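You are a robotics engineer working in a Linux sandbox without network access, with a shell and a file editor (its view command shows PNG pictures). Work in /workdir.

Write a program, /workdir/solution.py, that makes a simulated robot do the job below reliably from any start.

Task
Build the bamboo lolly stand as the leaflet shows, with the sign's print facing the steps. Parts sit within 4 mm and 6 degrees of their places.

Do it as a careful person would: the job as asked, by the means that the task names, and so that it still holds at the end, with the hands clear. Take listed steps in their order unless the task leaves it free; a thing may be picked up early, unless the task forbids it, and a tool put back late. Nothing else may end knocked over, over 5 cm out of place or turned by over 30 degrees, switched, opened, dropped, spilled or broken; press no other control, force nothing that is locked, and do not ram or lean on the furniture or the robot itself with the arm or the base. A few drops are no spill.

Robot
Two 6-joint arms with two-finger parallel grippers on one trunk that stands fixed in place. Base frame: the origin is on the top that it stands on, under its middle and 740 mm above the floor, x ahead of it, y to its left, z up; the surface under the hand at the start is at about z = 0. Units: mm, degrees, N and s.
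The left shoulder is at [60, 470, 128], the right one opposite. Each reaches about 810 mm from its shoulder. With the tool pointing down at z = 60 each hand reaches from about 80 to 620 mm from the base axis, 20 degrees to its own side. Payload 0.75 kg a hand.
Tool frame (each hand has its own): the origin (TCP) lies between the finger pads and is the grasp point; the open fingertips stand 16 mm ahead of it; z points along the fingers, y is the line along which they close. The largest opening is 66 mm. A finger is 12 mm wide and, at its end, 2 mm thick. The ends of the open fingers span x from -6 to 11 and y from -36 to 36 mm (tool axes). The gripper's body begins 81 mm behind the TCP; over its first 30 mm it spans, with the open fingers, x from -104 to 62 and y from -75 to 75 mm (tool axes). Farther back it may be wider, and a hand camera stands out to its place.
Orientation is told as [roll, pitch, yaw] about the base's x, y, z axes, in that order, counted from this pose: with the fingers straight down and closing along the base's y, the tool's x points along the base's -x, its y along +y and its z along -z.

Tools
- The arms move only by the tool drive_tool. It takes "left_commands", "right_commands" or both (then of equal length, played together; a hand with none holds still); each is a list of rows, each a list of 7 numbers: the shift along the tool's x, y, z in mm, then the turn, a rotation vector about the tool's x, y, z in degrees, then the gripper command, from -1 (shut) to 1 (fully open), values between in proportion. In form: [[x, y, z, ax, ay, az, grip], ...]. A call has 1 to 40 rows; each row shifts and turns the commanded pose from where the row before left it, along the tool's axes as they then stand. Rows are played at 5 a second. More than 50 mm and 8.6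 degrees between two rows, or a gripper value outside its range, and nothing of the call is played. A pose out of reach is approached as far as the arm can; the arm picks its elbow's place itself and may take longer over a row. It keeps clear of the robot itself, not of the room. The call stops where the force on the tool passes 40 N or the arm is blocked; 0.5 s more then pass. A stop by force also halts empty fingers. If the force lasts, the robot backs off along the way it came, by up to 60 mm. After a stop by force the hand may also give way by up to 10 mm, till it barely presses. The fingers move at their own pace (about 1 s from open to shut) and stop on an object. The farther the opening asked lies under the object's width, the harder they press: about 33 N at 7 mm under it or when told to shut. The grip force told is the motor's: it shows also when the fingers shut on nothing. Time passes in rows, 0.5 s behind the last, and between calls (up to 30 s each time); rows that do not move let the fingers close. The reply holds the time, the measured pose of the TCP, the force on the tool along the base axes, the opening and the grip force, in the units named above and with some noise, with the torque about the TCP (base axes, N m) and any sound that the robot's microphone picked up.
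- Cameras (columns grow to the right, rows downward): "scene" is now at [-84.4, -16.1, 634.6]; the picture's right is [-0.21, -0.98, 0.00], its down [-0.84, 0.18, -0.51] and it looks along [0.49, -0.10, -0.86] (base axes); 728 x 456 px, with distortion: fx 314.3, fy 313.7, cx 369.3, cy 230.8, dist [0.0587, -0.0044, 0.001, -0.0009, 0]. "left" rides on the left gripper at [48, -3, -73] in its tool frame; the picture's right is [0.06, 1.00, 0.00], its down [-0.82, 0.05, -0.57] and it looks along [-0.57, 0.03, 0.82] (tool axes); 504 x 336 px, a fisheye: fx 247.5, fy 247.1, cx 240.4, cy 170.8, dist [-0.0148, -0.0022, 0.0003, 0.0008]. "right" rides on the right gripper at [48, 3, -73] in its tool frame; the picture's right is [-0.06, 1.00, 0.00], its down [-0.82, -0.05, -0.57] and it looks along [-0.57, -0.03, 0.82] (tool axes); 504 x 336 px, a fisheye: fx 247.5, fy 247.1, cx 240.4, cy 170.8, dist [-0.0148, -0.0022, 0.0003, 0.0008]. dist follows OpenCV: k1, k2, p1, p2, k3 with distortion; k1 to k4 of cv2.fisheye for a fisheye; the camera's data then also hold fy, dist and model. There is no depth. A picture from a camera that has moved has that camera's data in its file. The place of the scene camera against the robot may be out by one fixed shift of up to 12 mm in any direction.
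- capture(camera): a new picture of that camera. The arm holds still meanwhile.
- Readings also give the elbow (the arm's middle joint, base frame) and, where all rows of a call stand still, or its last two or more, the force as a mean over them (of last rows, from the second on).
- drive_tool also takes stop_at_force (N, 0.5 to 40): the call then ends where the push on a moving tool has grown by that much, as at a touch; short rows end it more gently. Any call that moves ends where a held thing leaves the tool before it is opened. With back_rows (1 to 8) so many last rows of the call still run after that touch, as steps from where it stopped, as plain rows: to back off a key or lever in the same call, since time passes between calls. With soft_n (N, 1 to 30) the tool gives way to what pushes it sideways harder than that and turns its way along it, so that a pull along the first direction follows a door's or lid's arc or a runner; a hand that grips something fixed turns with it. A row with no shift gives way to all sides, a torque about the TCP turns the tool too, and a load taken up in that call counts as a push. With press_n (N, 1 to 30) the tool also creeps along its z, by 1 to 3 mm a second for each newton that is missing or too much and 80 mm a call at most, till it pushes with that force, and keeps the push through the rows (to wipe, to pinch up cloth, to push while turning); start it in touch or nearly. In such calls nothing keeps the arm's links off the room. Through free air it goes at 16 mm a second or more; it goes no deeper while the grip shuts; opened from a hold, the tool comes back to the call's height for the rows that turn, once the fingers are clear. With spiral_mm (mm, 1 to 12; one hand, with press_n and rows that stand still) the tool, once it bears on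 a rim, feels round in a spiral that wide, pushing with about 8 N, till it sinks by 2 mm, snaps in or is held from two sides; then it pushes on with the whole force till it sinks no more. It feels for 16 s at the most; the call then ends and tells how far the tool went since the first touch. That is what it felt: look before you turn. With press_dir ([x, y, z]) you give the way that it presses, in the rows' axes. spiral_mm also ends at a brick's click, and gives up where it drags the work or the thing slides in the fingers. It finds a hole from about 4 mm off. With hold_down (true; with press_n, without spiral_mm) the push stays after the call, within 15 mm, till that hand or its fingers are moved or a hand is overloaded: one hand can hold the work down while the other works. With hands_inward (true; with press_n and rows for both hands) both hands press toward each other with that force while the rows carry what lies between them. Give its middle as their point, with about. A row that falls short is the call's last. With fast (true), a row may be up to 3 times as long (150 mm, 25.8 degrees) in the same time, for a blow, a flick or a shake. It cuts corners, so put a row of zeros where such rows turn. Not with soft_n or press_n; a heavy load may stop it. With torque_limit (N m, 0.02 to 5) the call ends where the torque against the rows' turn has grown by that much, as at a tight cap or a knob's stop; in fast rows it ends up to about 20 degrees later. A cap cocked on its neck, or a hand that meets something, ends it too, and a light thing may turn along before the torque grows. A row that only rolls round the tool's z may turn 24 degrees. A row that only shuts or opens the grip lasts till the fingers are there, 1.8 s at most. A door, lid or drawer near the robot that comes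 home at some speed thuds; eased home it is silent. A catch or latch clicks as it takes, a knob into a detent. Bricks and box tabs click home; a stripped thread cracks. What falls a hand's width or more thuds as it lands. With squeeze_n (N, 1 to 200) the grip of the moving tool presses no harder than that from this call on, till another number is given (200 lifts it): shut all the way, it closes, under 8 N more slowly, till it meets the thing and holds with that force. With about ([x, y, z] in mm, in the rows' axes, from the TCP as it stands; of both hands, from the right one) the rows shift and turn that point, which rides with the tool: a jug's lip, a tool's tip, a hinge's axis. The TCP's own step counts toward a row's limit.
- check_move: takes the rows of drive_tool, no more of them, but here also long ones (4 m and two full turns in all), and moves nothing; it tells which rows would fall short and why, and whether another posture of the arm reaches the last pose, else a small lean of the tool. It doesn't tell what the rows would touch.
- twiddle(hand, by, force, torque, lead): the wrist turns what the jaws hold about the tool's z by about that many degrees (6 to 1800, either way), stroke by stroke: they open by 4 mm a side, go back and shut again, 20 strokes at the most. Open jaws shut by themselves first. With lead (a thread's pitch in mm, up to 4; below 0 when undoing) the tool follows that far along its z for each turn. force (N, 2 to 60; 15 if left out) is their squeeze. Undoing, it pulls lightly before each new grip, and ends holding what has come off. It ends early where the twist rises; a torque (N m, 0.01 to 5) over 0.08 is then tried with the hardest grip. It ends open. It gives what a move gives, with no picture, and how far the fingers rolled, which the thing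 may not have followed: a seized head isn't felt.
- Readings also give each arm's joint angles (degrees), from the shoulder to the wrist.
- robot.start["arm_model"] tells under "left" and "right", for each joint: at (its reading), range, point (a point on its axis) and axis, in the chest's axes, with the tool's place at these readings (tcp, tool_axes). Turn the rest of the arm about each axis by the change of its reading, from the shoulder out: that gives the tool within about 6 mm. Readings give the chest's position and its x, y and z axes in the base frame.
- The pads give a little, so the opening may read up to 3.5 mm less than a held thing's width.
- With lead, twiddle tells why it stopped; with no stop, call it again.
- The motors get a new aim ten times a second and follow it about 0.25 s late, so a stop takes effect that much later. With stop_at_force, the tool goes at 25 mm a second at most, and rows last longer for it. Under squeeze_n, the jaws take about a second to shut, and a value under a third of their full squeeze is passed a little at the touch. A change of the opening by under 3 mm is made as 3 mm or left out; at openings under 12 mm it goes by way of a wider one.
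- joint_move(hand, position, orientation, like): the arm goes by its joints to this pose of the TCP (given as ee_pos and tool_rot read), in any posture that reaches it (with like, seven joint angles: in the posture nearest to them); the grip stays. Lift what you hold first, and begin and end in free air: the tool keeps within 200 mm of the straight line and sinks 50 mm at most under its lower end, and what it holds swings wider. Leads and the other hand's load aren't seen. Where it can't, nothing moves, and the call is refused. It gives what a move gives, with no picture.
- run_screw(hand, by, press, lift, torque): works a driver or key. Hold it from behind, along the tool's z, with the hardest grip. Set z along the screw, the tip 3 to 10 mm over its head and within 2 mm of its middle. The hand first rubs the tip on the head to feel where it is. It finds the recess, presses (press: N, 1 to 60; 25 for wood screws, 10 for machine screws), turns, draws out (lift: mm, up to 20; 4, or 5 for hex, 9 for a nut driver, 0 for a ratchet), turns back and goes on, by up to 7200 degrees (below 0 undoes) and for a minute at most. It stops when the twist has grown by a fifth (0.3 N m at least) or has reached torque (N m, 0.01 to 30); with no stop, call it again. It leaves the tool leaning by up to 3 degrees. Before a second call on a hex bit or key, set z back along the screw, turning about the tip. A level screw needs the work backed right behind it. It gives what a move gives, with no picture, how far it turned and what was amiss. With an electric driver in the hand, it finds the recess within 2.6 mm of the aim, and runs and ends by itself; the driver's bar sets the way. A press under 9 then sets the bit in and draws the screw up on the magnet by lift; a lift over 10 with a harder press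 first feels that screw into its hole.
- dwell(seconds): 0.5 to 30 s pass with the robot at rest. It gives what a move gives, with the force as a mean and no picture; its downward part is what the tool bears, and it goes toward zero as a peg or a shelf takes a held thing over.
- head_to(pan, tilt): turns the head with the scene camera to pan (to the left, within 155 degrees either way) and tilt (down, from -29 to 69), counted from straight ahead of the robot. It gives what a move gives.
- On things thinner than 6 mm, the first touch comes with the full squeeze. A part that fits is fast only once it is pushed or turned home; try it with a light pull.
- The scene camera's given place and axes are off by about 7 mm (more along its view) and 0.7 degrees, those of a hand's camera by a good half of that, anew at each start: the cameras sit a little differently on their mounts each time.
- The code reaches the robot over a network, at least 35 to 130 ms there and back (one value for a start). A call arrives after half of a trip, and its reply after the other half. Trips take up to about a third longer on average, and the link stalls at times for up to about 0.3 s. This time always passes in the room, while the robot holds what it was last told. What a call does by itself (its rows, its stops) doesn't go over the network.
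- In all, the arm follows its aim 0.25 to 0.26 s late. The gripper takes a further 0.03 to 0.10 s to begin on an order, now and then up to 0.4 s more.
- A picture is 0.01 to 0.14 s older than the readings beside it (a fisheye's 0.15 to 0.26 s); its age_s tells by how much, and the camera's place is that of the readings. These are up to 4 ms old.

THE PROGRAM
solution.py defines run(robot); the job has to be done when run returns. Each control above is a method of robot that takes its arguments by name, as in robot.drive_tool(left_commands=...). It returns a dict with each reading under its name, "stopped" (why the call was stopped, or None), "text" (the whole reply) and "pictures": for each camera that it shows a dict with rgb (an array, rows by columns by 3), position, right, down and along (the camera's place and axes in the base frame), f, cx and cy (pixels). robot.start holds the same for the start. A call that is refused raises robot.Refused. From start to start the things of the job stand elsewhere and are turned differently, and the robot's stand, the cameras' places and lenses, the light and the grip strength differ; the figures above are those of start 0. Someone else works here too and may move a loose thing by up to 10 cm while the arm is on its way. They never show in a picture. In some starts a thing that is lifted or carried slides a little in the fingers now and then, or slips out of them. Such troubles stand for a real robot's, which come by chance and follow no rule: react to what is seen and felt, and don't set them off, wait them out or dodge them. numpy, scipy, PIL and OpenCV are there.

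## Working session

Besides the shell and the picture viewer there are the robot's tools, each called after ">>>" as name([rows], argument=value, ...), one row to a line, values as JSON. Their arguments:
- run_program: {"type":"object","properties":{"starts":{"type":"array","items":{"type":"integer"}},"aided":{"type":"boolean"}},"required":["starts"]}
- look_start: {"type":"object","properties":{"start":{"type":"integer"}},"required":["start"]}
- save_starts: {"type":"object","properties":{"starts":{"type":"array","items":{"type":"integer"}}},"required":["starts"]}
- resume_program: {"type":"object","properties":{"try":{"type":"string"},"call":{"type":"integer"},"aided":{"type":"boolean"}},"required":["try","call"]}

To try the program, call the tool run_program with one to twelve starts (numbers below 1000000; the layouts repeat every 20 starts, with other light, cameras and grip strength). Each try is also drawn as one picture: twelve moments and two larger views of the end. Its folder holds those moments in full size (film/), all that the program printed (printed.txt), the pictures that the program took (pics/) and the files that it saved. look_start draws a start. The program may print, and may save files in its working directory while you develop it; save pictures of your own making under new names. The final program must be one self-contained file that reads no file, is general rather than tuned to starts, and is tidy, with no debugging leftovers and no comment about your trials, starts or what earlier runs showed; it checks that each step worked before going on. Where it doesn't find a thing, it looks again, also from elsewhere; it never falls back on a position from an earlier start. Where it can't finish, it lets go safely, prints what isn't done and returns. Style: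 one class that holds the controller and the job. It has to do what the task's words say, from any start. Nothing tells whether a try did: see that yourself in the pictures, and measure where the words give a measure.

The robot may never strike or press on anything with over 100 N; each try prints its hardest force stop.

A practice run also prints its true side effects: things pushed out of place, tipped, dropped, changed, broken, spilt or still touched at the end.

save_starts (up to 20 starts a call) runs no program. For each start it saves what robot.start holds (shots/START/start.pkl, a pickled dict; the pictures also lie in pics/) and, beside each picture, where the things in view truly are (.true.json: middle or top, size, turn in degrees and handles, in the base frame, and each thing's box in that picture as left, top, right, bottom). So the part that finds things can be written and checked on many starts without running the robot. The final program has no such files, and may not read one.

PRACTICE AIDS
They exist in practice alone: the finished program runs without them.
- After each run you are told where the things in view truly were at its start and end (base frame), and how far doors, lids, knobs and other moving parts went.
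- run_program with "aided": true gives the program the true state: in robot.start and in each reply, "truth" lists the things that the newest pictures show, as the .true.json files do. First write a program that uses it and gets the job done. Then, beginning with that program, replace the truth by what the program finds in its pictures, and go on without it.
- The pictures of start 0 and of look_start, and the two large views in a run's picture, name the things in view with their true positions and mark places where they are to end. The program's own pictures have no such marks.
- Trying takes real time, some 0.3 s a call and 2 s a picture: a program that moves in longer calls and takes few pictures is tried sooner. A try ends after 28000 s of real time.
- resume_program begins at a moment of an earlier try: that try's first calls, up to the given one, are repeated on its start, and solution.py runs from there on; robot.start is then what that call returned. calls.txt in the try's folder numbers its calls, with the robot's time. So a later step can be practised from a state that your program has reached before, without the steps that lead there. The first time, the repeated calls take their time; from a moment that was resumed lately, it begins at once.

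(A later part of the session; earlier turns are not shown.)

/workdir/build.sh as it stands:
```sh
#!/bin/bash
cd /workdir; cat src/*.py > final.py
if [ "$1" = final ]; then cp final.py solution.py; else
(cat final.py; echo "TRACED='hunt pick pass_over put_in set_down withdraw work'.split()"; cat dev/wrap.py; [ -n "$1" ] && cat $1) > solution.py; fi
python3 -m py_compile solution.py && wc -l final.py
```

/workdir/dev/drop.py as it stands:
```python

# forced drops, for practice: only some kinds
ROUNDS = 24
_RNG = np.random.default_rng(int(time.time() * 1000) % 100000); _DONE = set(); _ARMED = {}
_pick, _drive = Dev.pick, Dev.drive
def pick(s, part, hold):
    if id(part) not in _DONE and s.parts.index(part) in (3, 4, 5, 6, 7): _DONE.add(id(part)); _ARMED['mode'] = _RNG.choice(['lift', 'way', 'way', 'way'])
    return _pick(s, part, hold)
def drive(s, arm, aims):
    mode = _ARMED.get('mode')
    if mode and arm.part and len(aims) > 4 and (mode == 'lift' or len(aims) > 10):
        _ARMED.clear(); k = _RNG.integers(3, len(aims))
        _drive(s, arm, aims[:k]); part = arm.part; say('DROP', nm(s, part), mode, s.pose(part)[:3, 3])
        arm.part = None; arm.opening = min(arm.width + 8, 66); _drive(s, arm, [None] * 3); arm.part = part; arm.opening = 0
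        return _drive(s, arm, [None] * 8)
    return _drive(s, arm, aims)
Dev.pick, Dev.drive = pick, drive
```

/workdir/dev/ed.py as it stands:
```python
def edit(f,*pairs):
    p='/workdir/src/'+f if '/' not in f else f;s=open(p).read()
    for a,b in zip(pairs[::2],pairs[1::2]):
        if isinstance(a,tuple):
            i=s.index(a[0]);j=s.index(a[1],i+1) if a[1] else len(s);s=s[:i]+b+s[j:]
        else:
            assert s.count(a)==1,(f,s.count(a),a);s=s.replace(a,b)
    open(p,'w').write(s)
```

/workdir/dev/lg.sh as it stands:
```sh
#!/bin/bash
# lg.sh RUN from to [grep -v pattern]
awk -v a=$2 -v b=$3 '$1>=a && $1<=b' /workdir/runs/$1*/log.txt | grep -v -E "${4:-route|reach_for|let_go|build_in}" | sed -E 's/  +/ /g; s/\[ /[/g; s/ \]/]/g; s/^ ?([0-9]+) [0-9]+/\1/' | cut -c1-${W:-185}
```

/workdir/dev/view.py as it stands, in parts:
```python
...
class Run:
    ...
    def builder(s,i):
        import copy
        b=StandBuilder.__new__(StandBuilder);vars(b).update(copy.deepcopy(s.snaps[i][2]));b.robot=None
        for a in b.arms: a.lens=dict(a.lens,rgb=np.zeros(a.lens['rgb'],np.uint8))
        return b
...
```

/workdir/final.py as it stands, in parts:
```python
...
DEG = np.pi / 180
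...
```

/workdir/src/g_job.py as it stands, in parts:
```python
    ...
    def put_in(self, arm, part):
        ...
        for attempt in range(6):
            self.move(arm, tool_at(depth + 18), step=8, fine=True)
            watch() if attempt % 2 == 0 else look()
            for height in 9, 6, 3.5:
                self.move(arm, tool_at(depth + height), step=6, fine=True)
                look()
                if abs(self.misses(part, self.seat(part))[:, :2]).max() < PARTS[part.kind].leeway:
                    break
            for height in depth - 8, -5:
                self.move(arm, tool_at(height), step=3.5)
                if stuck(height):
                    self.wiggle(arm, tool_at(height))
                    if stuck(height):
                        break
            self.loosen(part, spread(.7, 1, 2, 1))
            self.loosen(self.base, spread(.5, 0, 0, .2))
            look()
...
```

View /workdir/runs/019_start19/film.png

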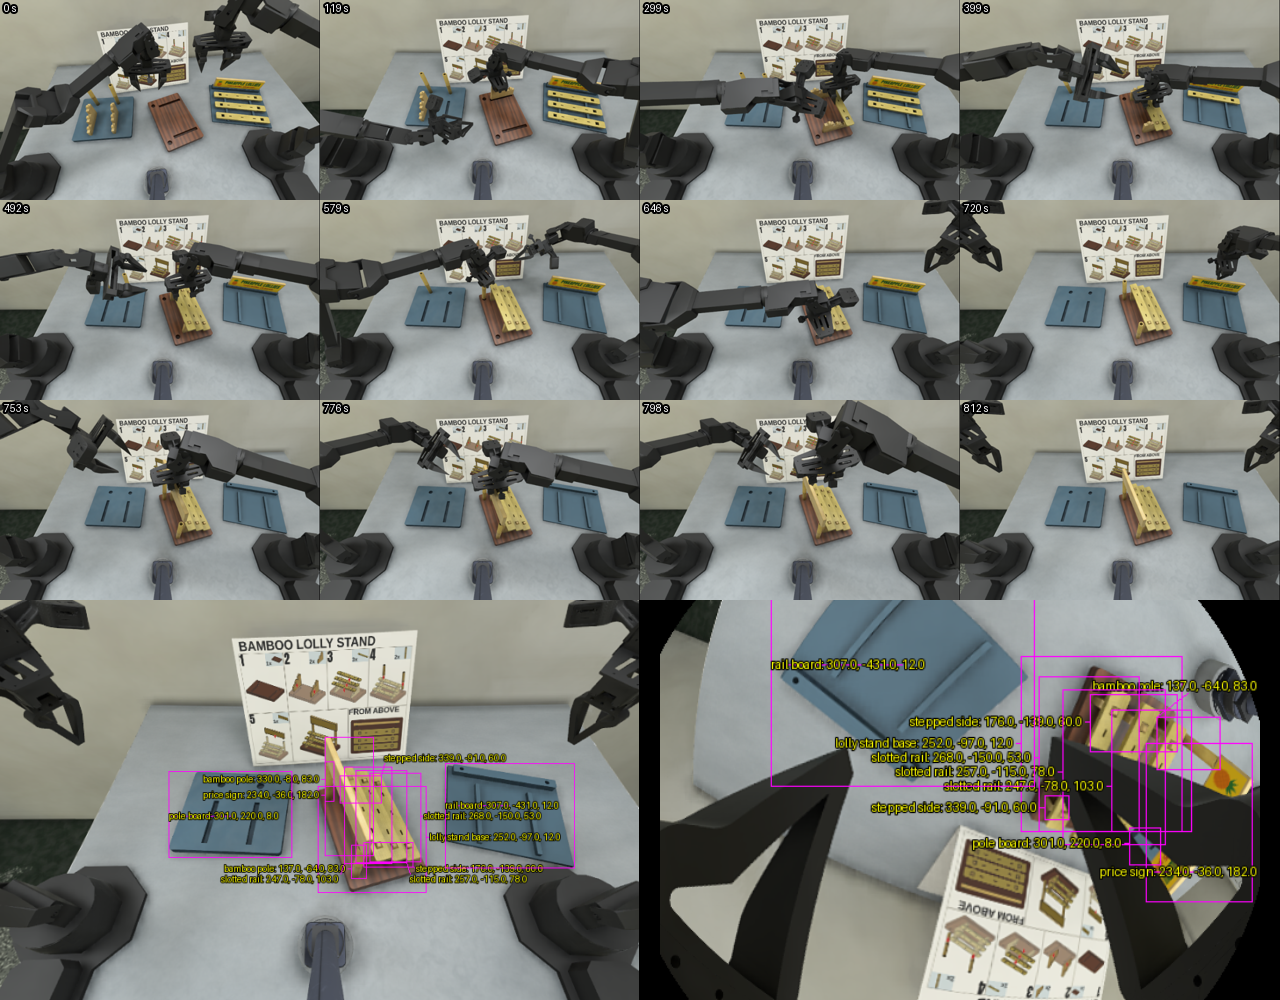

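```bash
cd /workdir && dev/lg.sh 019_start32 372 450
```

```text
372 move l [0.2 0.1 -14.5] err [-0. 0.1 -0.4] [-0.3 0.1 -0.5]
378 75.0R[ba:91 po6:83] 75.1L[ba:92 po6:70] 75.2S[ba:92] miss [-0.5 1.8 32.] sd0.28
379 move l [0.3 -1.4 -7.] err [-0.2 -0.1 -0.4] [0.6 -0. -1.1]
383 76.0R[ba:94 po6:69] 76.1L[ba:90 po6:70] 76.2S[ba:90] miss [-0.1 -0. 23.5] sd0.26
384 move l [0.4 -0.2 -15.5] err [-0.1 -0.3 0.] [-0.4 0.3 1.1]
385 move l [0.4 -0.3 -14.1] err [-0.1 -1. 0.] [0.2 -2. 5.8]
389 SEARCH po6 6 [204.5 92.5 5. 0.3 8.2 -142.1]
389 FOLLOW po6 0.64 -> 0.69 [0. 0. 0. 0. 0. 0.]
389 77.0R[po6:80] 77.1L[po6:61] 77.2S[] po6[0.1 -0.2 -0.3 -2.2 0.6 0.6] miss [1. -4. 0.2] sd0.72
390 grip l 41 40.8
391 move l [-4.9 13.5 53.1] err [-0.1 -0.1 -0.1] [0.9 -1.2 1.1]
395 78.0R[ba:91 po6:95] 78.1L[ba:92 po6:79] 78.2S[ba:89] po6[-1. -2.4 -0.9 1.4 -0.5 0.4]
395 plan si7 right (30,0,40 l30+) 0.8 (-30,0,40 l30+)
395 pick si7
397 grip l 66 65.8
401 79.0R[raB:87 si7:99] 79.1S[raB:99 si7:80]
402 move r [-2.1 16. -26.6] err [-0.2 0.1 -0.3] [1.4 0.6 -0.1]
405 80.0R[raB:92 si7:65] 80.1S[raB:99 si7:82]
406 move r [-1.3 11.4 -20.3] err [-0.1 -0. 0.5] [0.4 -0.7 -0.3]
408 81.0R[si7:99]
409 grip r 0 11.2
410 move r [0. 0. 45.] err [-0.4 -0.3 -0.2] [0. -0.5 1.2]
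413 82.0R[si7:90] 82.1S[si7:93] si7[-0.5 0.1 0.5 -0.4 -0.1 -0.2]
413 plan si7 right (30,0,39 l30+) 0.0 (-30,0,40 l30+)
413 pass_over right si7
419 SEARCH si7 9 [251.2 -40.9 172.2 0.4 -15.2 -125.9]
419 FOLLOW si7 0.56 -> 0.94 [6.9 -0.6 -9.7 0.6 -8.1 0.8]
419 83.0R[si7:99] 83.1S[si7:86] si7[7.4 -0.5 -9.4 -0.4 -10.8 -0.1]
423 84.0L[si7:82] 84.1S[si7:92] si7[-0.2 0.2 -0.4 0.6 0. -0.2]
424 move l [-7.1 -19.1 -29.2] err [-0. -0. 0.3] [-0.3 -0. -0.5]
427 85.0L[si7:95] 85.1S[si7:95]
428 move l [-4.3 -13.3 -18.2] err [-0. -0.2 0.4] [0.5 -0.1 -0.2]
430 86.0L[si7:80]
431 grip l 0 11.2
432 grip r 25 25.2
433 move r [-26.4 -20.1 43.9] err [-0. 0.6 -0.1] [0.1 -0.6 1.4]
437 87.0R[si7:94] 87.1L[si7:92] 87.2S[si7:94] si7[-0. 0.4 0.3 0.3 0.7 0.3]
437 plan si7 left (-30,0,38 l31+) 0.0 None
437 put_in left si7
440 grip r 66 65.5
445 88.0L[ba:95 si7:91] 88.1S[ba:87] si7[0.2 -0.4 -1.3 0.1 -3.4 0.7] miss [-0.7 -1.5 39.2 -1.8 0.7 52.3] sd1.92
450 89.0R[si7:63] 89.1L[ba:99 si7:79] 89.2S[ba:88] si7[-1.7 -0.1 -1.1 -0. 5.5 -0.1] miss [-2.4 -0.9 48.3 -3.2 1.1 41.9] sd0.52
```

```bash
cd /workdir/dev && cat > tr.py <<'E'
# tr.py RUN name : when did a thing truly move
from view import *
R=Run(sys.argv[1]);last=None
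for n,(name,kw,o) in enumerate(R.log,1):
    for t in o.get('truth',[]):
        if t['name']==sys.argv[2] and name=='capture':
            v=np.r_[t['centre'],t['yaw']]
            if last is None or abs(v-last).max()>1.1: print(n,v);last=v
E
python3 tr.py 019_start32 'rail board'; python3 tr.py 019_start15 'rail board'; cd ..; dev/lg.sh 019_start19 100 150 'route|grip'
```

```text
3 [ 358. -255.   12.  -87.]
136 [ 363. -255.   12.  -88.]
3 [ 361. -375.   12.  -84.]
249 [ 364. -375.   12.  -84.]
101 move l [0. 0. 45.] err [-0.1 0.1 0.2] [-1.2 0.6 -1.6]
104 21.0L[si1:79] 21.1S[si1:99] si1[-0.7 -0.2 -0.1 -0.1 -0.3 0.3]
104 plan si1 left (0,-6,51 l45-) 0.0 (0,37,70 l30+)
104 pass_over left si1
108 SEARCH si1 9 [199.6 -28.7 150.4 -5.2 27.8 -147.1]
108 FOLLOW si1 0.62 -> 0.94 [-0. -0.3 -0.7 -0.8 -0.2 -0.]
108 22.0L[si1:95] 22.1S[si1:79] si1[0.3 -1.3 -3.9 -3.4 0.1 -0.1]
112 23.0R[si1:91] 23.1S[si1:99] si1[-0.3 0.6 -0.3 -0.2 -0.1 -0.3]
113 move r [-11.2 18.5 -19.4] err [0.2 -0. -0.5] [0. -0.6 -0.1]
116 24.0R[si1:76] 24.1S[si1:90]
117 move r [-8.9 16.9 -14.5] err [0. -0.1 0.] [0.2 -0.2 -0.9]
119 25.0R[si1:88]
122 move l [-14.2 21.3 48.7] err [-0.1 -0.4 -0.1] [1.1 0.9 0.9]
126 26.0L[si1:96] 26.1R[si1:88] 26.2S[si1:99]
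126 plan si1 right (0,37,68 l30+) 0.0 None
126 put_in right si1
133 SEARCH si1 6 [172.7 -135.7 53.9 4. 0.6 17.1]
133 FOLLOW si1 0.46 -> 0.96 [1.1 4.3 -4.7 8.6 -0.3 -0.7]
133 27.0R[si1:51] 27.1S[] si1[-0.2 4.2 -5.1 4.2 0.2 0.7] miss [0.2 3.4 42.3 -0.8 2.8 49.4] sd1.22
137 28.0L[ba:78] 28.1R[ba:97 si1:94] 28.2S[ba:97] miss [0.1 3. 41.9 -0.6 2.6 48.6] sd0.95
138 move r [-0.4 1. -13.7] err [0.1 -0.2 -0.3] [0.2 0.6 0.1]
142 29.0L[ba:79] 29.1R[ba:97 si1:94] 29.2S[ba:96] miss [0.4 1.4 34. -0. 1.3 34.4] sd0.77
143 move r [-0.1 -1.1 -9.4] err [0.1 0. -0.1] [0. 0.2 -0.]
147 30.0L[ba:78] 30.1R[ba:97 si1:95] 30.2S[ba:96] miss [0.3 -0. 24.8 0.1 -0.1 24.7] sd0.74
148 move r [-0.1 0. -16.7] err [0.2 0. -0.] [-0.2 0.3 2.]
149 move r [0.2 -0.3 -15.] err [0.2 -0.1 0.1] [-0.2 0. 5.1]
```

```bash
cd /workdir; dev/lg.sh 019_start32 112 137 'XXX'; dev/lg.sh 019_start15 232 250 XXX; dev/lg.sh 019_start15 44 75
```

```text
112 22.0R[ba:85 si1:88] 22.1L[ba:82 si1:93] 22.2S[ba:96] si1[-0.4 0.3 -0.1 0.5 0.5 0.1] miss [-0.1 -0.2 -0.3 0. -0.2 -0.1] sd0.49
113 grip l 36 36.4
114 move l [-0.2 0.7 55.] err [0. -0.7 -0.] [0.1 -0.3 3.5]
118 23.0R[ba:91 si1:93] 23.1L[ba:96 si1:93] 23.2S[ba:95 si1:99]
118 plan ra2 right (0,0,9 l15-) 0.2 None
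118 pick ra2
118 route l 2 [-24. -24. 96. -1. 109. 9.]
120 grip l 66 66.0
120 route r 3 [34. -10. 133. 17. 51. -65.]
125 24.0R[raB:91 ra2:99] 24.1S[raB:99 ra2:99]
126 move r [-1.6 8.2 -30.2] err [-0. 0.1 -0.5] [-0.7 0.9 -0.7]
129 25.0R[raB:95 ra2:87] 25.1S[raB:99 ra2:99]
130 move r [0.9 6. -22.] err [-0. -0.1 0.3] [-0.1 -0.4 -0.9]
132 26.0R[ra2:85]
133 grip r 0 30.7
134 move r [0. 0. 45.] err [0.4 0.1 0.] [0.1 -0.4 0.3]
137 27.0R[ra2:99] 27.1S[raB:22 ra2:41 ra3:11 ra4:11 si7:9] ra2[-0.1 -1.3 0.1 0.2 0.5 0.2]
137 plan ra2 right (0,0,8 l15-) 0.0 None
137 put_in right ra2
137 route r 2 [63. 33. 65. -10. 71. 50.]
233 46.0L[ba:93 ra3:84] 46.1R[ba:99 ra3:99] 46.2S[ba:89 ra3:99]
233 plan ra4 right (0,0,9 l15-) 4.3 None
233 pick ra4
233 route l 2 [-25. -24. 96. 0. 109. 11.]
234 route r 3 [4. 5. 114. 19. 62. -98.]
238 47.0R[raB:92 ra4:95] 47.1S[raB:94 ra4:99]
239 move r [0.3 10.7 -30.4] err [0. 0.1 0.6] [-0.3 0.6 0.]
242 48.0R[ba:45 raB:87 ra4:94] 48.1S[raB:94 ra4:99]
243 move r [-0.1 5.5 -22.7] err [-0. -0. 0.] [0.6 0.2 -0.9]
245 49.0R[ra4:97]
246 grip r 0 30.8
247 move r [0. 0. 45.] err [0. 0.1 -0.1] [0.5 0.1 0.4]
250 50.0R[ba:33 ra4:99] 50.1S[ra4:96]
250 plan ra4 right (0,0,8 l15-) 0.0 None
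250 put_in right ra4
250 route r 3 [51. 23. 74. 10. 72. -30.]
44 9.0R[ba:77 si0:90] 9.1L[ba:84 si0:88 si7:25] 9.2S[ba:99] miss [-1.6 0.2 27. -1.5 0.7 26.4] sd0.50
45 move l [1.3 -0.4 -1.7] err [-0.1 0.2 0.9] [-0.7 0.1 -3.8]
49 10.0R[ba:77 si0:85] 10.1L[ba:74 si0:76] 10.2S[ba:99] miss [-0.9 0.9 21.4 -1. 0.1 21.1] sd0.48
50 move l [0.9 -0.1 -13.3] err [-0.1 -0.2 0.2] [0.2 -0.2 5.7]
51 WIGGLE [0.9 -1.1 7.2]
55 11.0R[ba:77 si0:91] 11.1L[ba:93 si0:61] 11.2S[ba:99] si0[0.6 -0.5 0.6 -0.7 -0.4 -0.4] miss [0.3 -1.3 16.2 0.2 -1.6 15.5] sd0.54
56 move l [0. 0. 28.5] err [0.7 -0.4 -0.6] [0.6 -1. 7.1]
57 move l [-1.2 1.8 -17.5] err [0.1 -0.2 -0.3] [1.3 -1.2 3.2]
61 12.0R[ba:80 si0:88] 12.1L[ba:94 si0:64] 12.2S[ba:99] miss [1.3 -1.6 36.8 1.4 -1.4 36.9] sd0.52
62 move l [-1.3 1.4 -11.8] err [-0.1 0.2 -0.3] [0.3 -0.2 0.6]
66 13.0R[ba:77 si0:95] 13.1L[ba:85 si0:82] 13.2S[ba:99] miss [0.2 -0.2 24.8 0.3 0.2 24.7] sd0.45
67 move l [-0.3 -0.1 -16.8] err [-0. 0.1 0.1] [-0.4 0.6 -1.1]
68 move l [0.4 -0.6 -11.9] err [0. -0.1 0.3] [-0. -0. 5.1]
72 SEARCH si0 6 [309.6 -128.1 8.2 -0.2 0.2 -98.9]
72 FOLLOW si0 0.61 -> 0.61 [0. 0. 0. 0. 0. 0.]
72 14.0R[si0:86] 14.1L[si0:41] 14.2S[] miss [0. -0.2 0.4 0. -0.3 0.1] sd1.19
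73 grip l 36 36.2
74 move l [-47.3 8.1 26.9] err [0.3 -0.5 -0.5] [3.8 -1.3 5.5]
```

```bash
cd /workdir/dev && python3 - <<'E'
from ed import edit
edit('g_job.py',"for height in depth - 8, -5:","for height in depth - 8, -3.5:")
E
cd ..; sed -i 's/in (3, 4, 5, 6, 7)/in (3, 5, 6, 7)/' dev/drop.py; ./build.sh dev/drop.py
```

```text
1611 final.py
```

>>> run_program(starts=[1,4,6,8], aided=true)

```text
start 1: the program ran to its end; ended at 941 s after 579 calls; force stops 0; side effects: none; picture: runs/020_start1/film.png
truly, at the start (base frame, mm): lolly stand base middle [277.0, 56.0, 12.0], turned 88.0 degrees; stepped side middle [268.0, 433.0, 57.0], turned -104.0 degrees; bamboo pole middle [371.0, 407.0, 80.0], turned -104.0 degrees; stepped side middle [244.0, 336.0, 57.0], turned -104.0 degrees; bamboo pole middle [347.0, 310.0, 80.0], turned -104.0 degrees; slotted rail middle [212.0, -230.0, 23.0], turned -89.0 degrees; slotted rail middle [274.0, -229.0, 23.0], turned -89.0 degrees; slotted rail middle [336.0, -229.0, 23.0], turned -89.0 degrees; price sign middle [395.0, -228.0, 48.0], turned -89.0 degrees; rail board middle [300.0, -229.0, 12.0], turned -89.0 degrees; pole board middle [290.0, 376.0, 8.0], turned -104.0 degrees; lolly stand leaflet middle [549.0, 42.0, 133.0], turned -91.0 degrees
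truly, at the end (base frame, mm): lolly stand base middle [277.0, 56.0, 12.0], turned 88.0 degrees; stepped side middle [299.0, 141.0, 60.0], turned 88.0 degrees; bamboo pole middle [217.0, 158.0, 83.0], turned -141.0 degrees; stepped side middle [292.0, -29.0, 60.0], turned 88.0 degrees; bamboo pole middle [209.0, -40.0, 83.0], turned -135.0 degrees; slotted rail middle [334.0, 54.0, 53.0], turned -92.0 degrees; slotted rail middle [259.0, 57.0, 103.0], turned -92.0 degrees; price sign middle [213.0, 59.0, 182.0], turned 88.0 degrees; pole board middle [289.0, 376.0, 8.0], turned -104.0 degrees; rail board middle [301.0, -229.0, 12.0], turned -89.0 degrees
The stand is built.
calls 579 shots 269 clock 940 real 1199 cpu 162

start 4: the program ran to its end; ended at 1093 s after 645 calls; force stops 0; side effects: none; picture: runs/020_start4/film.png
truly, at the start (base frame, mm): lolly stand base middle [336.0, 81.0, 12.0], turned 17.0 degrees; stepped side middle [315.0, 429.0, 57.0], turned -93.0 degrees; bamboo pole middle [422.0, 423.0, 80.0], turned -93.0 degrees; stepped side middle [309.0, 329.0, 57.0], turned -93.0 degrees; bamboo pole middle [416.0, 323.0, 80.0], turned -93.0 degrees; slotted rail middle [276.0, -234.0, 23.0], turned -99.0 degrees; slotted rail middle [337.0, -244.0, 23.0], turned -99.0 degrees; slotted rail middle [399.0, -253.0, 23.0], turned -99.0 degrees; price sign middle [457.0, -262.0, 48.0], turned -99.0 degrees; rail board middle [363.0, -248.0, 12.0], turned -99.0 degrees; pole board middle [347.0, 377.0, 8.0], turned -93.0 degrees; lolly stand leaflet middle [627.0, 70.0, 133.0], turned -90.0 degrees
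truly, at the end (base frame, mm): lolly stand base middle [336.0, 79.0, 12.0], turned 18.0 degrees; stepped side middle [260.0, 36.0, 60.0], turned 18.0 degrees; bamboo pole middle [221.0, 110.0, 83.0], turned -156.0 degrees; stepped side middle [422.0, 88.0, 60.0], turned 18.0 degrees; bamboo pole middle [411.0, 170.0, 83.0], turned -134.0 degrees; slotted rail middle [352.0, 27.0, 53.0], turned 18.0 degrees; slotted rail middle [341.0, 63.0, 78.0], turned 18.0 degrees; slotted rail middle [329.0, 98.0, 103.0], turned 18.0 degrees; price sign middle [316.0, 141.0, 182.0], turned 18.0 degrees; pole board middle [346.0, 377.0, 8.0], turned -93.0 degrees; rail board middle [363.0, -248.0, 12.0], turned -99.0 degrees
The stand is built.
calls 645 shots 300 clock 1092 real 1342 cpu 176

start 6: the program ran to its end; ended at 1977 s after 1114 calls; force stops 0; side effects: none; picture: runs/020_start6/film.png
truly, at the start (base frame, mm): lolly stand base middle [336.0, 46.0, 12.0], turned -156.0 degrees; stepped side middle [297.0, 436.0, 57.0], turned -82.0 degrees; bamboo pole middle [403.0, 451.0, 80.0], turned -82.0 degrees; stepped side middle [312.0, 337.0, 57.0], turned -82.0 degrees; bamboo pole middle [418.0, 352.0, 80.0], turned -82.0 degrees; slotted rail middle [271.0, -267.0, 23.0], turned -88.0 degrees; slotted rail middle [333.0, -265.0, 23.0], turned -88.0 degrees; slotted rail middle [395.0, -262.0, 23.0], turned -88.0 degrees; price sign middle [454.0, -260.0, 48.0], turned -88.0 degrees; pole board middle [339.0, 391.0, 8.0], turned -82.0 degrees; rail board middle [359.0, -264.0, 12.0], turned -88.0 degrees; lolly stand leaflet middle [613.0, 67.0, 133.0], turned -88.0 degrees
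truly, at the end (base frame, mm): lolly stand base middle [337.0, 42.0, 12.0], turned -157.0 degrees; stepped side middle [252.0, 26.0, 60.0], turned -157.0 degrees; bamboo pole middle [270.0, -55.0, 83.0], turned -119.0 degrees; stepped side middle [409.0, 92.0, 60.0], turned -157.0 degrees; bamboo pole middle [454.0, 22.0, 83.0], turned -132.0 degrees; slotted rail middle [316.0, 94.0, 53.0], turned 23.0 degrees; slotted rail middle [330.0, 58.0, 78.0], turned 22.0 degrees; slotted rail middle [334.0, 53.0, 96.0], turned -164.0 degrees; price sign middle [510.0, -498.0, 6.0], turned -1.0 degrees; pole board middle [339.0, 392.0, 8.0], turned -82.0 degrees; rail board middle [360.0, -264.0, 12.0], turned -88.0 degrees
Not in place: rail, sign.
calls 1114 shots 541 clock 1976 real 2280 cpu 513

start 8: the program ran to its end; ended at 1186 s after 808 calls; force stops 0; side effects: none; picture: runs/020_start8/film.png
truly, at the start (base frame, mm): lolly stand base middle [311.0, 14.0, 12.0], turned -177.0 degrees; stepped side middle [249.0, 382.0, 57.0], turned -81.0 degrees; bamboo pole middle [355.0, 399.0, 80.0], turned -81.0 degrees; stepped side middle [265.0, 283.0, 57.0], turned -81.0 degrees; bamboo pole middle [371.0, 300.0, 80.0], turned -81.0 degrees; slotted rail middle [216.0, -295.0, 23.0], turned -88.0 degrees; slotted rail middle [278.0, -293.0, 23.0], turned -88.0 degrees; slotted rail middle [340.0, -290.0, 23.0], turned -88.0 degrees; price sign middle [399.0, -288.0, 48.0], turned -88.0 degrees; rail board middle [304.0, -292.0, 12.0], turned -88.0 degrees; pole board middle [292.0, 338.0, 8.0], turned -81.0 degrees; lolly stand leaflet middle [572.0, -13.0, 133.0], turned -88.0 degrees
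truly, at the end (base frame, mm): lolly stand base middle [311.0, 13.0, 12.0], turned -177.0 degrees; stepped side middle [225.0, 26.0, 60.0], turned -177.0 degrees; bamboo pole middle [216.0, -57.0, 83.0], turned 101.0 degrees; stepped side middle [395.0, 36.0, 60.0], turned -177.0 degrees; bamboo pole middle [415.0, -46.0, 83.0], turned 152.0 degrees; slotted rail middle [308.0, 69.0, 53.0], turned 3.0 degrees; slotted rail middle [311.0, 32.0, 78.0], turned -177.0 degrees; slotted rail middle [313.0, -6.0, 103.0], turned -176.0 degrees; price sign middle [275.0, -186.0, 19.0], turned 48.0 degrees; rail board middle [305.0, -294.0, 12.0], turned -88.0 degrees
Not in place: sign.
calls 808 shots 371 clock 1185 real 1479 cpu 214
```

```bash
cd /workdir; python3 dev/ev.py 020 6 | cut -c1-140 | grep -v "SEARCH.*LOST" | head -120
```

```text
== 020_start1 si0:4 si1:4 ra2:4 ra3:0 ra3:4 ra4:4 po5:0 po5:5 po6:4 si7:0 si7:4 le 
    183 295 DROP ra3 way [271.2 -182.1 170.7]
    185 299 XX LookupError the rail has slipped from the fingers
    195 309 hunt ra3
    205 325 SEARCH ra3 4 [276.2 -182.5 36.6 71.5 -67.3 -69.1]
    348 576 DROP po5 way [168.2 -20.8 162.3]
    350 581 XX LookupError the pole has slipped from the fingers
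    360 592 hunt po5
    370 606 SEARCH po5 4 [170.9 -18.5 -1.3 -0.3 -0. 75.2]
    439 712 DROP po6 lift [372.5 411.1 21.2]
    444 717 SEARCH po6 5 [372.1 411.4 4.7 -0.6 0.4 -103.8]
    444 po6[-0.1 -2.2 -19.1 -1.3 -0.2 0.]
    496 810 DROP si7 way [344.8 -111.1 298.3]
    498 814 XX LookupError the sign has slipped from the fingers
    508 823 hunt si7
    518 838 SEARCH si7 5 [341.8 -111.2 24.5 -21.3 -119.3 124.5]
== 020_start4 si0:4 si1:9 ra2:4 ra3:5 ra4:4 po5:0 po5:4 po6:4 si7:4 le 
    105 180 WIGGLE [-0.1 0. 10.4]
    109 181 SEARCH si1 6 [258.4 33.7 15.3 -7.2 -1.2 17.1]
    109 si1[0.3 -3.9 1.4 -6.6 -0.2 0.5]
    132 210 WIGGLE [-0.4 -0.9 2.7]
    138 216 XX RuntimeError the left arm cannot move that way
    214 342 DROP ra3 lift [330.5 -245.4 62.2]
    216 346 XX LookupError the rail has slipped from the fingers
    226 355 hunt ra3
    236 370 SEARCH ra3 5 [331.7 -244.8 17.8 0.2 -0.3 -99.]
    312 500 FOLLOW ra4 0.41 -> 0.41 LOST [0. 0. 0. 0. 0. 0.]
    312 500 XX LookupError the rail is not where it was
    322 517 hunt ra4
    332 531 SEARCH ra4 1 [247. -131.7 319.5 -4.3 -2.1 -130.2]
    349 568 SEARCH ra4 7 [176.5 38.1 299.8 32.3 99.8 -53.3]
    411 684 DROP po5 way [433.7 213.9 91.2]
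    413 688 XX LookupError the pole has slipped from the fingers
    423 697 hunt po5
    438 722 SEARCH po5 3 [435.5 213.7 -1.6 0.1 -0.4 13.1]
    501 824 DROP po6 lift [424.1 423.4 27.8]
    506 829 SEARCH po6 5 [422.9 423. 6.1 0. 0.2 -94.]
    506 po6[0.4 -3.2 -26.3 -0.7 -0. 0.2]
    561 949 DROP si7 way [199. -22.8 389.1]
    563 953 XX LookupError the sign has slipped from the fingers
    574 968 hunt si7
    584 987 SEARCH si7 5 [316.5 -31.3 4.7 -10.1 123.2 -121.7]
== 020_start6 si0:4 si1:4 ra2:4 ra3:0 ra3:5 ra4:4 po5:0 po5:4 po6:4 si7:0 si7:4 po5:4 ra4:0 le 
    51 73 WIGGLE [0.8 0.6 1.7]
    182 277 DROP ra3 way [298.6 33. 223.6]
    184 281 XX LookupError the rail has slipped from the fingers
    194 295 hunt ra3
    204 308 SEARCH ra3 5 [282.3 47.4 54.2 12.3 10.9 -34.9]
    328 502 DROP po5 way [390.7 369.7 246.2]
    330 507 XX LookupError the pole has slipped from the fingers
    340 516 hunt po5
    351 535 SEARCH po5 4 [389.1 373.3 15.8 0.1 0.1 23.9]
    416 648 DROP po6 lift [410.2 449.4 43.6]
    421 653 SEARCH po6 5 [409.3 450.3 3.9 -0. 0. -83.1]
    421 po6[-1.1 -1.4 -39.5 -0.4 0.1 -0.5]
    450 710 SEARCH po6 6 [273.1 -55.9 7.1 0.3 0.2 -117.9]
    477 769 DROP si7 way [365.3 -16.1 249.7]
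    479 773 XX LookupError the sign has slipped from the fingers
    489 786 hunt si7
    538 922 XX LookupError a sign is nowhere to be seen
    548 935 hunt si7
    582 1014 SEARCH si7 5 [390.9 -454.1 42.2 -53.6 -53.2 46.4]
    587 1035 FOLLOW si7 0.00 -> 0.00 LOST [0. 0. 0. 0. 0. 0.]
    587 1035 XX LookupError the sign is not where it was
    639 1146 SEARCH si7 5 [449.2 -12.4 127.8 7.4 -99.6 29.9]
    644 1167 FOLLOW si7 0.22 -> 0.34 LOST [0. 0. 0. 0. 0. 0.]
    644 1167 XX LookupError the sign is not where it was
    682 1236 SEARCH si7 5 [397. -89.6 124.8 11.1 -122. 36.5]
    694 1268 FOLLOW po5 0.10 -> 0.58 LOST [0. 0. 0. 0. 0. 0.]
    694 1268 XX LookupError the pole is not where it was
    705 1282 FOLLOW si7 0.03 -> 0.13 LOST [0. 0. 0. 0. 0. 0.]
    715 1296 SEARCH si7 5 [322.1 -44.6 52.6 -30.8 -50.8 -155.]
    715 1296 hunt po5
    725 1314 SEARCH po5 5 [456.9 24.5 7.2 -0.2 0.1 28.3]
    774 1382 FOLLOW si7 0.04 -> 0.22 LOST [0. 0. 0. 0. 0. 0.]
    833 1529 XX LookupError a sign is nowhere to be seen
    877 1621 SEARCH si7 5 [468.2 -415. 7.2 -40.1 26.7 -51.4]
    889 po5[1. 0.9 0.9 6.7 -2. -0.4]
    933 1721 FOLLOW si7 0.00 -> 0.00 LOST [0. 0. 0. 0. 0. 0.]
    954 1748 SEARCH si7 5 [404.6 -79.7 18. -79. 16.7 -8.1]
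    971 1779 XX RuntimeError there is no free way for the right arm
    981 1799 set_down right
    990 ra4[-0.1 2.5 -0.3 27.9 -0.1 0.1]
    1003 1847 !! drive_tool stopped in row 5 (left hand): the held thing left the tool; the commanded pose is now the measured one []
    1003 1847 XX LookupError the rail has slipped from the fingers
    1014 1858 hunt ra4
    1024 1873 SEARCH ra4 5 [336.7 49. 87.9 91. 12. 12.4]
    1024 1873 XX RuntimeError no grasp brings the rail to its place
    1034 1893 XX RuntimeError no grasp brings the rail to its place
== 020_start8 si0:4 si1:4 ra2:4 ra3:0 ra3:4 ra4:4 po5:5 po6:0 po6:4 si7:0 le 
    34 47 SEARCH si0 6 [397.8 38.1 50.7 -0.4 0.5 -176.8]
    34 si0[-0. 0. -8.7 -0.1 0.2 -0.2]
    53 84 WIGGLE [0.8 0.6 0.1]
    105 171 WIGGLE [0.2 1.2 0.]
    135 214 SEARCH ra2 5 [219.8 -296.3 62.9 -0.5 0.7 -87.1]
    187 292 DROP ra3 way [293.8 -246.3 200.7]
    189 296 XX LookupError the rail has slipped from the fingers
    199 306 hunt ra3
    209 322 SEARCH ra3 5 [278.9 -242.5 18.9 -2.4 5.2 108.1]
    324 511 DROP po5 lift [372.4 300.2 20.1]
    329 517 SEARCH po5 5 [371.6 303.5 5.3 0.3 1. -80.9]
    329 po5[-3.3 0.1 -14.7 -0.3 0.6 0.1]
    334 532 SEARCH po5 5 [415.9 -44.8 54.5 0.7 0.9 163.8]
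    387 615 DROP po6 way [246.5 -25.9 168.8]
    389 619 XX LookupError the pole has slipped from the fingers
    399 630 hunt po6
    409 646 SEARCH po6 5 [249.7 -60.5 32.9 52.5 98.2 -85.2]
    478 773 DROP si7 way [305.3 -74.2 271.9]
    480 777 XX LookupError the sign has slipped from the fingers
    490 786 hunt si7
    500 799 SEARCH si7 5 [306.6 -120.4 8.3 -21.1 110.4 -123.2]
    538 884 XX RuntimeError the fingers missed the sign
    570 944 XX RuntimeError the fingers missed the sign
    647 1063 !! drive_tool stopped in row 17 (right hand): the held thing left the tool; the commanded pose is now the measured one []
    647 1063 XX LookupError the sign has slipped from the fingers
    660 1074 hunt si7
    671 1085 SEARCH si7 5 [301.7 -203.9 -22. -20.9 -10.6 50.6]
    671 1085 XX RuntimeError no grasp brings the sign to its place
    681 1098 XX RuntimeError no grasp brings the sign to its place
```

```bash
cd /workdir/dev; dev=1; ./lg.sh 020_start6 477 540 'route|grip|move' | head -24; ./lg.sh 020_start8 490 575 'route' | head -60
```

```text
477 DROP si7 way [365.3 -16.1 249.7]
479 XX LookupError the sign has slipped from the fingers
479 withdraw left
479 withdraw right
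479 work
489 98.0S[] 98.1L[] 98.2R[]
489 hunt si7
493 99.0L[] 99.1R[] 99.2S[]
499 100.0L[] 100.1R[ra2:22 ra3:33 ra4:37 po6:36] 100.2S[]
499 SEARCH si7 5 LOST
505 101.0L[raB:26] 101.1R[ra2:23 ra3:10 ra4:44 po6:38] 101.2S[]
505 SEARCH si7 5 LOST
511 102.0L[] 102.1R[] 102.2S[]
511 SEARCH si7 0 LOST
518 103.0L[raB:24 po5:45] 103.1R[poB:13 po6:43] 103.2S[]
524 104.0L[po6:47] 104.1R[ra2:39 ra3:44] 104.2S[]
524 SEARCH si7 5 LOST
530 105.0L[po6:16] 105.1R[poB:35 ra2:19 po6:40] 105.2S[]
530 SEARCH si7 5 LOST
536 106.0L[] 106.1R[po5:41] 106.2S[]
536 SEARCH si7 5 LOST
538 XX LookupError a sign is nowhere to be seen
538 withdraw left
538 withdraw right
490 98.0S[] 98.1L[] 98.2R[]
490 hunt si7
494 99.0L[] 99.1R[] 99.2S[]
500 100.0L[raB:48] 100.1R[raB:45] 100.2S[ra3:46]
500 SEARCH si7 5 [306.6 -120.4 8.3 -21.1 110.4 -123.2]
500 surveyed 11111110
500 truth si7 [311.0, -141.0, 12.0] -160.0 85 est-true [3.3 -0.9 -1.4]
500 plan si7 right (2,-11,29 l90-) 3.2 (60,0,40 l60-)
500 pick si7
505 101.0R[si7:87] 101.1S[] si7[-0.1 -0.5 -0.2 0.2 -0.2 0.2]
506 move r [-2.9 -3. -30.7] err [0. 0.2 -0.] [2.5 0.5 -1.]
509 102.0R[ba:48 si7:90] 102.1S[]
510 move r [-1.7 -3.1 -22.7] err [-0.1 0. 0.4] [1.3 1.2 0.6]
512 103.0R[ba:40 si7:89]
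513 grip r 0 59.2
514 move r [0. 0. 45.] err [-0.1 0.2 0.2] [1.6 -0.4 -2.]
517 104.0R[ba:44 si7:88] 104.1S[] si7[-0.3 -0.4 -0.5 -0.7 0. -0.1]
517 plan si7 right (1,-10,29 l91+) 0.0 (60,0,40 l60-)
517 pass_over right si7
522 105.0R[si7:90] 105.1S[si7:87] si7[0.8 0.1 -0.1 0.5 -0.1 -0.1]
527 106.0L[] 106.1S[si7:85]
529 move l [111.5 -435.3 -129.5] err [-0.5 26.6 -56.1] [76.4 320.7 26.7]
532 107.0L[si7:84] 107.1S[si7:86]
534 move l [-74.9 -340.2 -42.2] err [-0.5 26.5 -56.3] [85.4 321.7 21.]
536 108.0L[si7:93]
537 grip l 0 0.0
538 grip l 36 36.0
538 XX RuntimeError the fingers missed the sign
538 withdraw left
538 withdraw right
538 work
542 grip l 66 66.1
549 111.0S[] 111.1L[] 111.2R[]
549 surveyed 11111110
549 plan si7 right (1,-10,29 l91+) 0.0 (60,0,40 l60-)
549 pass_over right si7
554 112.0R[si7:86] 112.1S[si7:85] si7[1. 0.2 0.1 0.3 -0. 0.1]
559 113.0L[si7:76] 113.1S[si7:84]
561 move l [152. -196.6 -134.6] err [-34.1 9.2 10.9] [-274. 336.1 156.4]
564 114.0L[si7:72] 114.1S[si7:83]
566 move l [280.1 -351.9 -174.4] err [-16.9 4.5 4.8] [-124.6 171.3 153.9]
568 115.0L[si7:71]
569 grip l 0 0.0
570 grip l 36 36.0
570 XX RuntimeError the fingers missed the sign
570 withdraw left
570 withdraw right
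570 work
574 grip l 66 66.1
```

```bash
cd /workdir/dev; ./lg.sh 020_start8 517 530 'XXX' | grep route; python3 - <<'E'
from view import *
R=Run('020_start8')
for n in range(518,531):
    name,kw,o=R.log[n-1]
    if name!='capture': print(n,name,[(k,len(v)) for k,v in kw.items() if isinstance(v,list)],o['clock'],o['stopped'],o['left_joint angles'],o['left_ee_pos'],o['left_force'])
print([k for k in o]);b=R.builder(105);print(b.arms[0].limits/DEG, R.start['arm_model']['left']['range'],R.start['arm_model']['left']['at'])
E
sed -n '523,529p' ../runs/020_start8/calls.txt | cut -c1-300
```

```text
517 route r 3 [53. -7. 103. 32. 56. -19.]
522 route l 4 [-59. -2. 94. -30. 43. 133.]
518 drive_tool [('right_commands', 40)] 843.1 None [24.9, -24.6, 0.0, 96.6, 0.1, 107.9, -11.9] [254.8, 379.0, 318.7] [1.6, -1.3, 0.5]
519 drive_tool [('right_commands', 16)] 846.9 None [24.9, -24.6, 0.0, 96.6, 0.1, 107.9, -11.9] [254.6, 379.0, 318.8] [2.0, -0.2, -0.6]
520 dwell [] 847.9 None [25.0, -24.7, 0.0, 96.6, 0.1, 107.9, -11.9] [254.6, 379.0, 318.9] [1.5, 0.1, 0.7]
523 drive_tool [('left_commands', 40)] 853.7 None [8.1, -50.0, 0.0, 87.6, 8.8, 118.5, -27.7] [126.6, 433.7, 423.0] [-3.8, 1.5, 1.4]
524 drive_tool [('left_commands', 5)] 855.6 None [47.7, -50.1, 0.0, 92.3, -9.9, 113.9, -4.4] [142.6, 425.5, 407.5] [0.0, -1.0, 2.5]
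525 dwell [] 856.7 None [49.4, -50.1, 0.0, 92.4, -10.7, 114.0, -3.0] [142.8, 425.1, 407.1] [0.9, -1.0, 4.5]
528 drive_tool [('left_commands', 40)] 858.2 None [80.3, -45.8, 0.0, 85.5, -22.7, 125.7, 25.4] [131.4, 422.7, 425.5] [0.9, 1.9, -9.6]
529 drive_tool [('left_commands', 36)] 866.0 None [14.9, -32.3, 0.0, 116.4, 29.5, 60.3, -102.1] [330.5, 309.4, 304.6] [0.6, 0.9, 3.9]
530 dwell [] 867.2 None [14.9, -32.3, 0.0, 116.4, 29.5, 60.2, -102.1] [330.4, 309.3, 304.3] [0.5, 1.3, 4.0]
['stopped', 'clock', 'left_ee_pos', 'left_tool_rot', 'left_force', 'left_mean force', 'left_wrist_torque', 'left_gripper_width', 'left_gripper_force', 'left_joint angles', 'left_elbow', 'right_ee_pos', 'right_tool_rot', 'right_force', 'right_mean force', 'right_wrist_torque', 'right_gripper_width', 'right_gripper_force', 'right_joint angles', 'right_elbow', 'chest position', 'chest axes', 'head pan, tilt', 'truth', 'pictures']
[[-175.  175.]
 [-104.   70.]
 [   2.  178.]
 [-175.  175.]
 [-105.  126.]
 [-175.  175.]] [[-175.0, 175.0], [-104.0, 70.0], [0.0, 0.0], [2.0, 178.0], [-175.0, 175.0], [-105.0, 126.0], [-175.0, 175.0]] [50.56, 11.72, 0.0, 63.1, 0.01, 105.89, 50.46]
523 853.7 s drive_tool
524 855.6 s drive_tool
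525 856.7 s dwell
526 856.8 s capture
527 856.8 s capture
528 858.2 s drive_tool
529 866.0 s drive_tool
```

```bash
cd /workdir/dev; python3 tr.py 020_start6 'price sign' | tail -12; python3 view.py 020_start6 99.2 99.1 100.0 100.1 101.1 102.1 raw=1 z=1
```

```text
745 [ 361.  -15.  227. -157.]
755 [ 360.  -14.  208. -157.]
760 [ 361.  -14.  203. -157.]
766 [ 361.  -14.  181. -157.]
772 [ 360.  -19.  116. -169.]
885 [ 361.  -23.  115. -172.]
889 [ 363.  -31.  114. -177.]
893 [413. -46.  25. 165.]
970 [413. -48.  72. 165.]
974 [413. -49. 116. 165.]
977 [ 301. -362.  310.   36.]
989 [ 510. -498.    6.   -1.]
99.2 b:88 pb:99 rb:93 s:-- s:-- r:99 r:95 r:95 p:70 p:85
99.1 b:84 pb:-- rb:95 s:-- s:-- r:-- r:-- r:-- p:87 p:-- F:0.95
100.0 b:-- pb:-- rb:50 s:-- s:-- r:-- r:99 r:99 p:54 p:56 F:1.0
100.1 b:94 pb:96 rb:99 s:-- s:-- r:22 r:33 r:37 p:87 p:36 F:1.0
101.1 b:91 pb:96 rb:99 s:-- s:-- r:23 r:10 r:44 p:85 p:38 F:1.0
102.1 b:-- pb:-- rb:99 s:-- s:-- r:-- r:-- r:-- p:-- p:-- F:0.98
```

View /workdir/dev/m1.png

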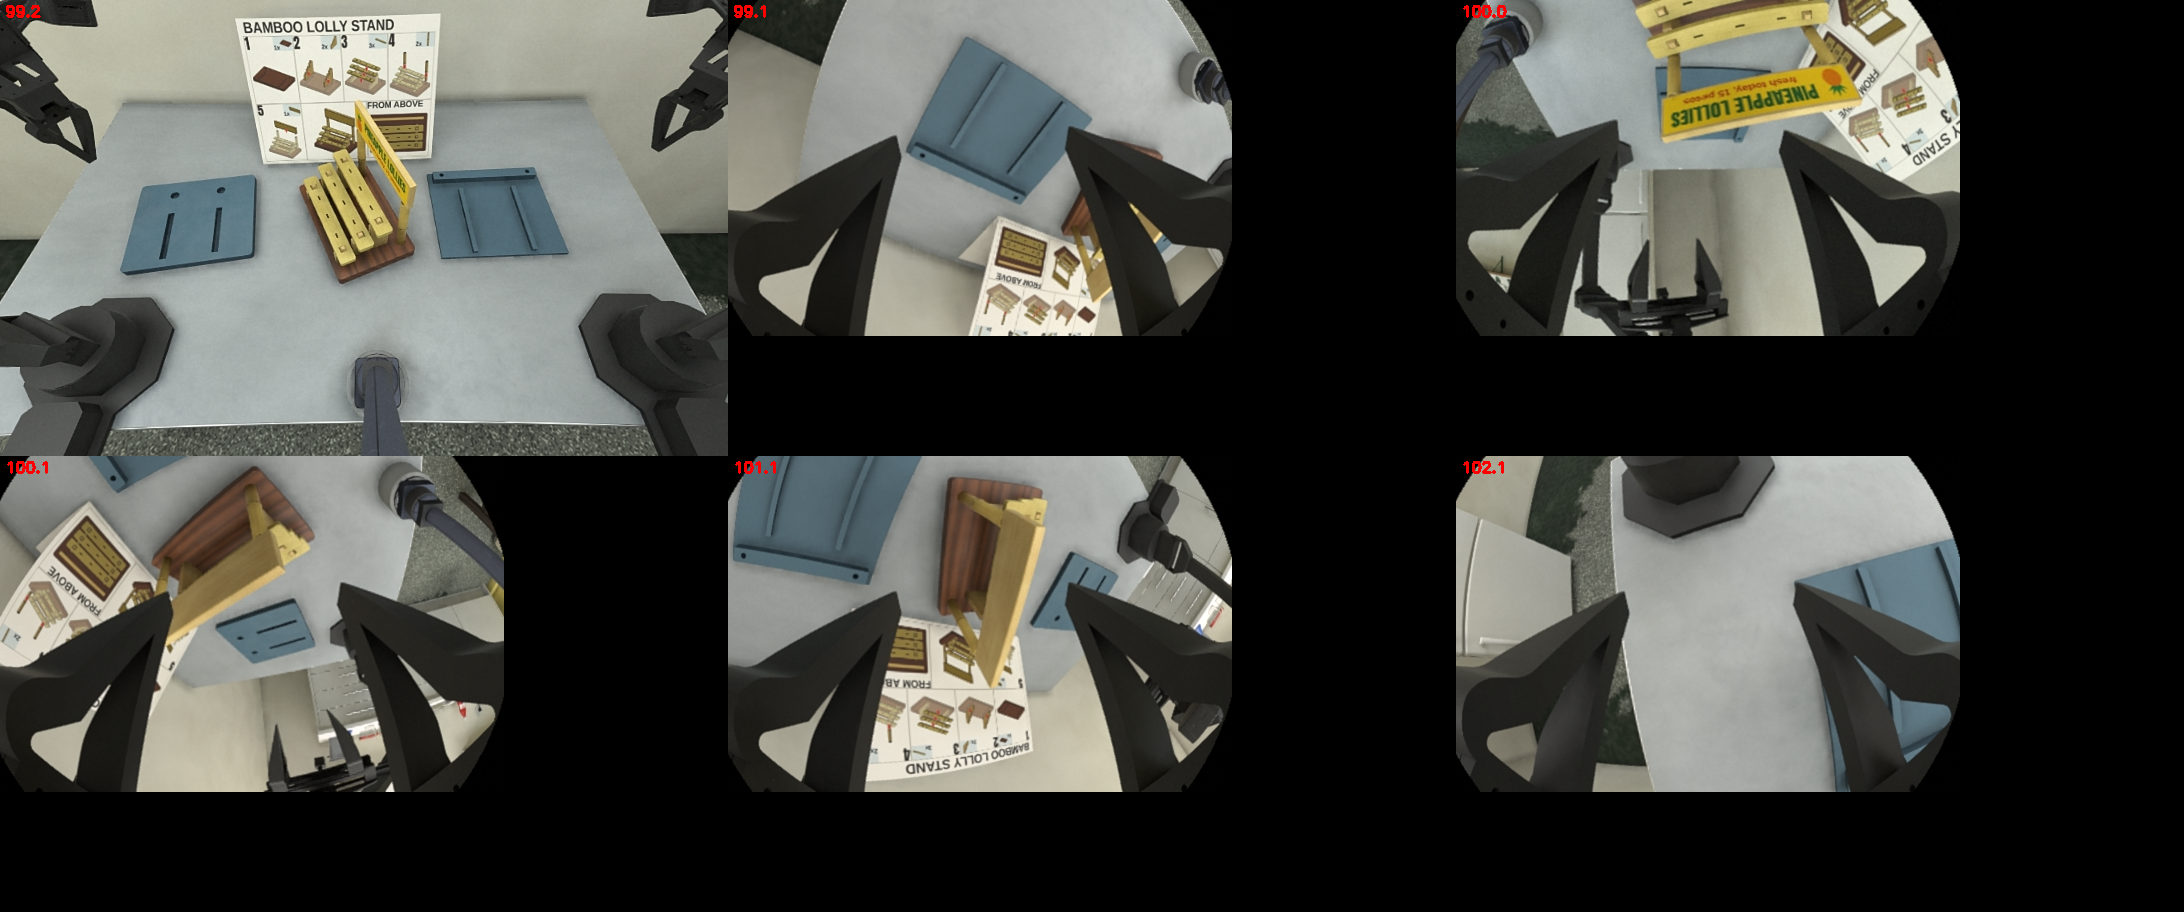

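```bash
cd /workdir/dev; python3 tr.py 020_start6 'price sign' | sed -n 1,14p
```

```text
3 [ 454. -260.   48.  -88.]
473 [ 457. -259.   89.  -87.]
481 [ 362.  -14.  182. -156.]
540 [ 355.  -27.  182. -155.]
544 [ 367.  -24.  182. -155.]
562 [ 380.  -49.  179. -157.]
568 [ 377.  -41.  180. -157.]
690 [ 379.  -42.  180. -157.]
694 [ 391.  -58.  176. -158.]
697 [ 326.  -30.   70. -173.]
741 [ 326.  -30.  117. -172.]
745 [ 361.  -15.  227. -157.]
755 [ 360.  -14.  208. -157.]
760 [ 361.  -14.  203. -157.]
```

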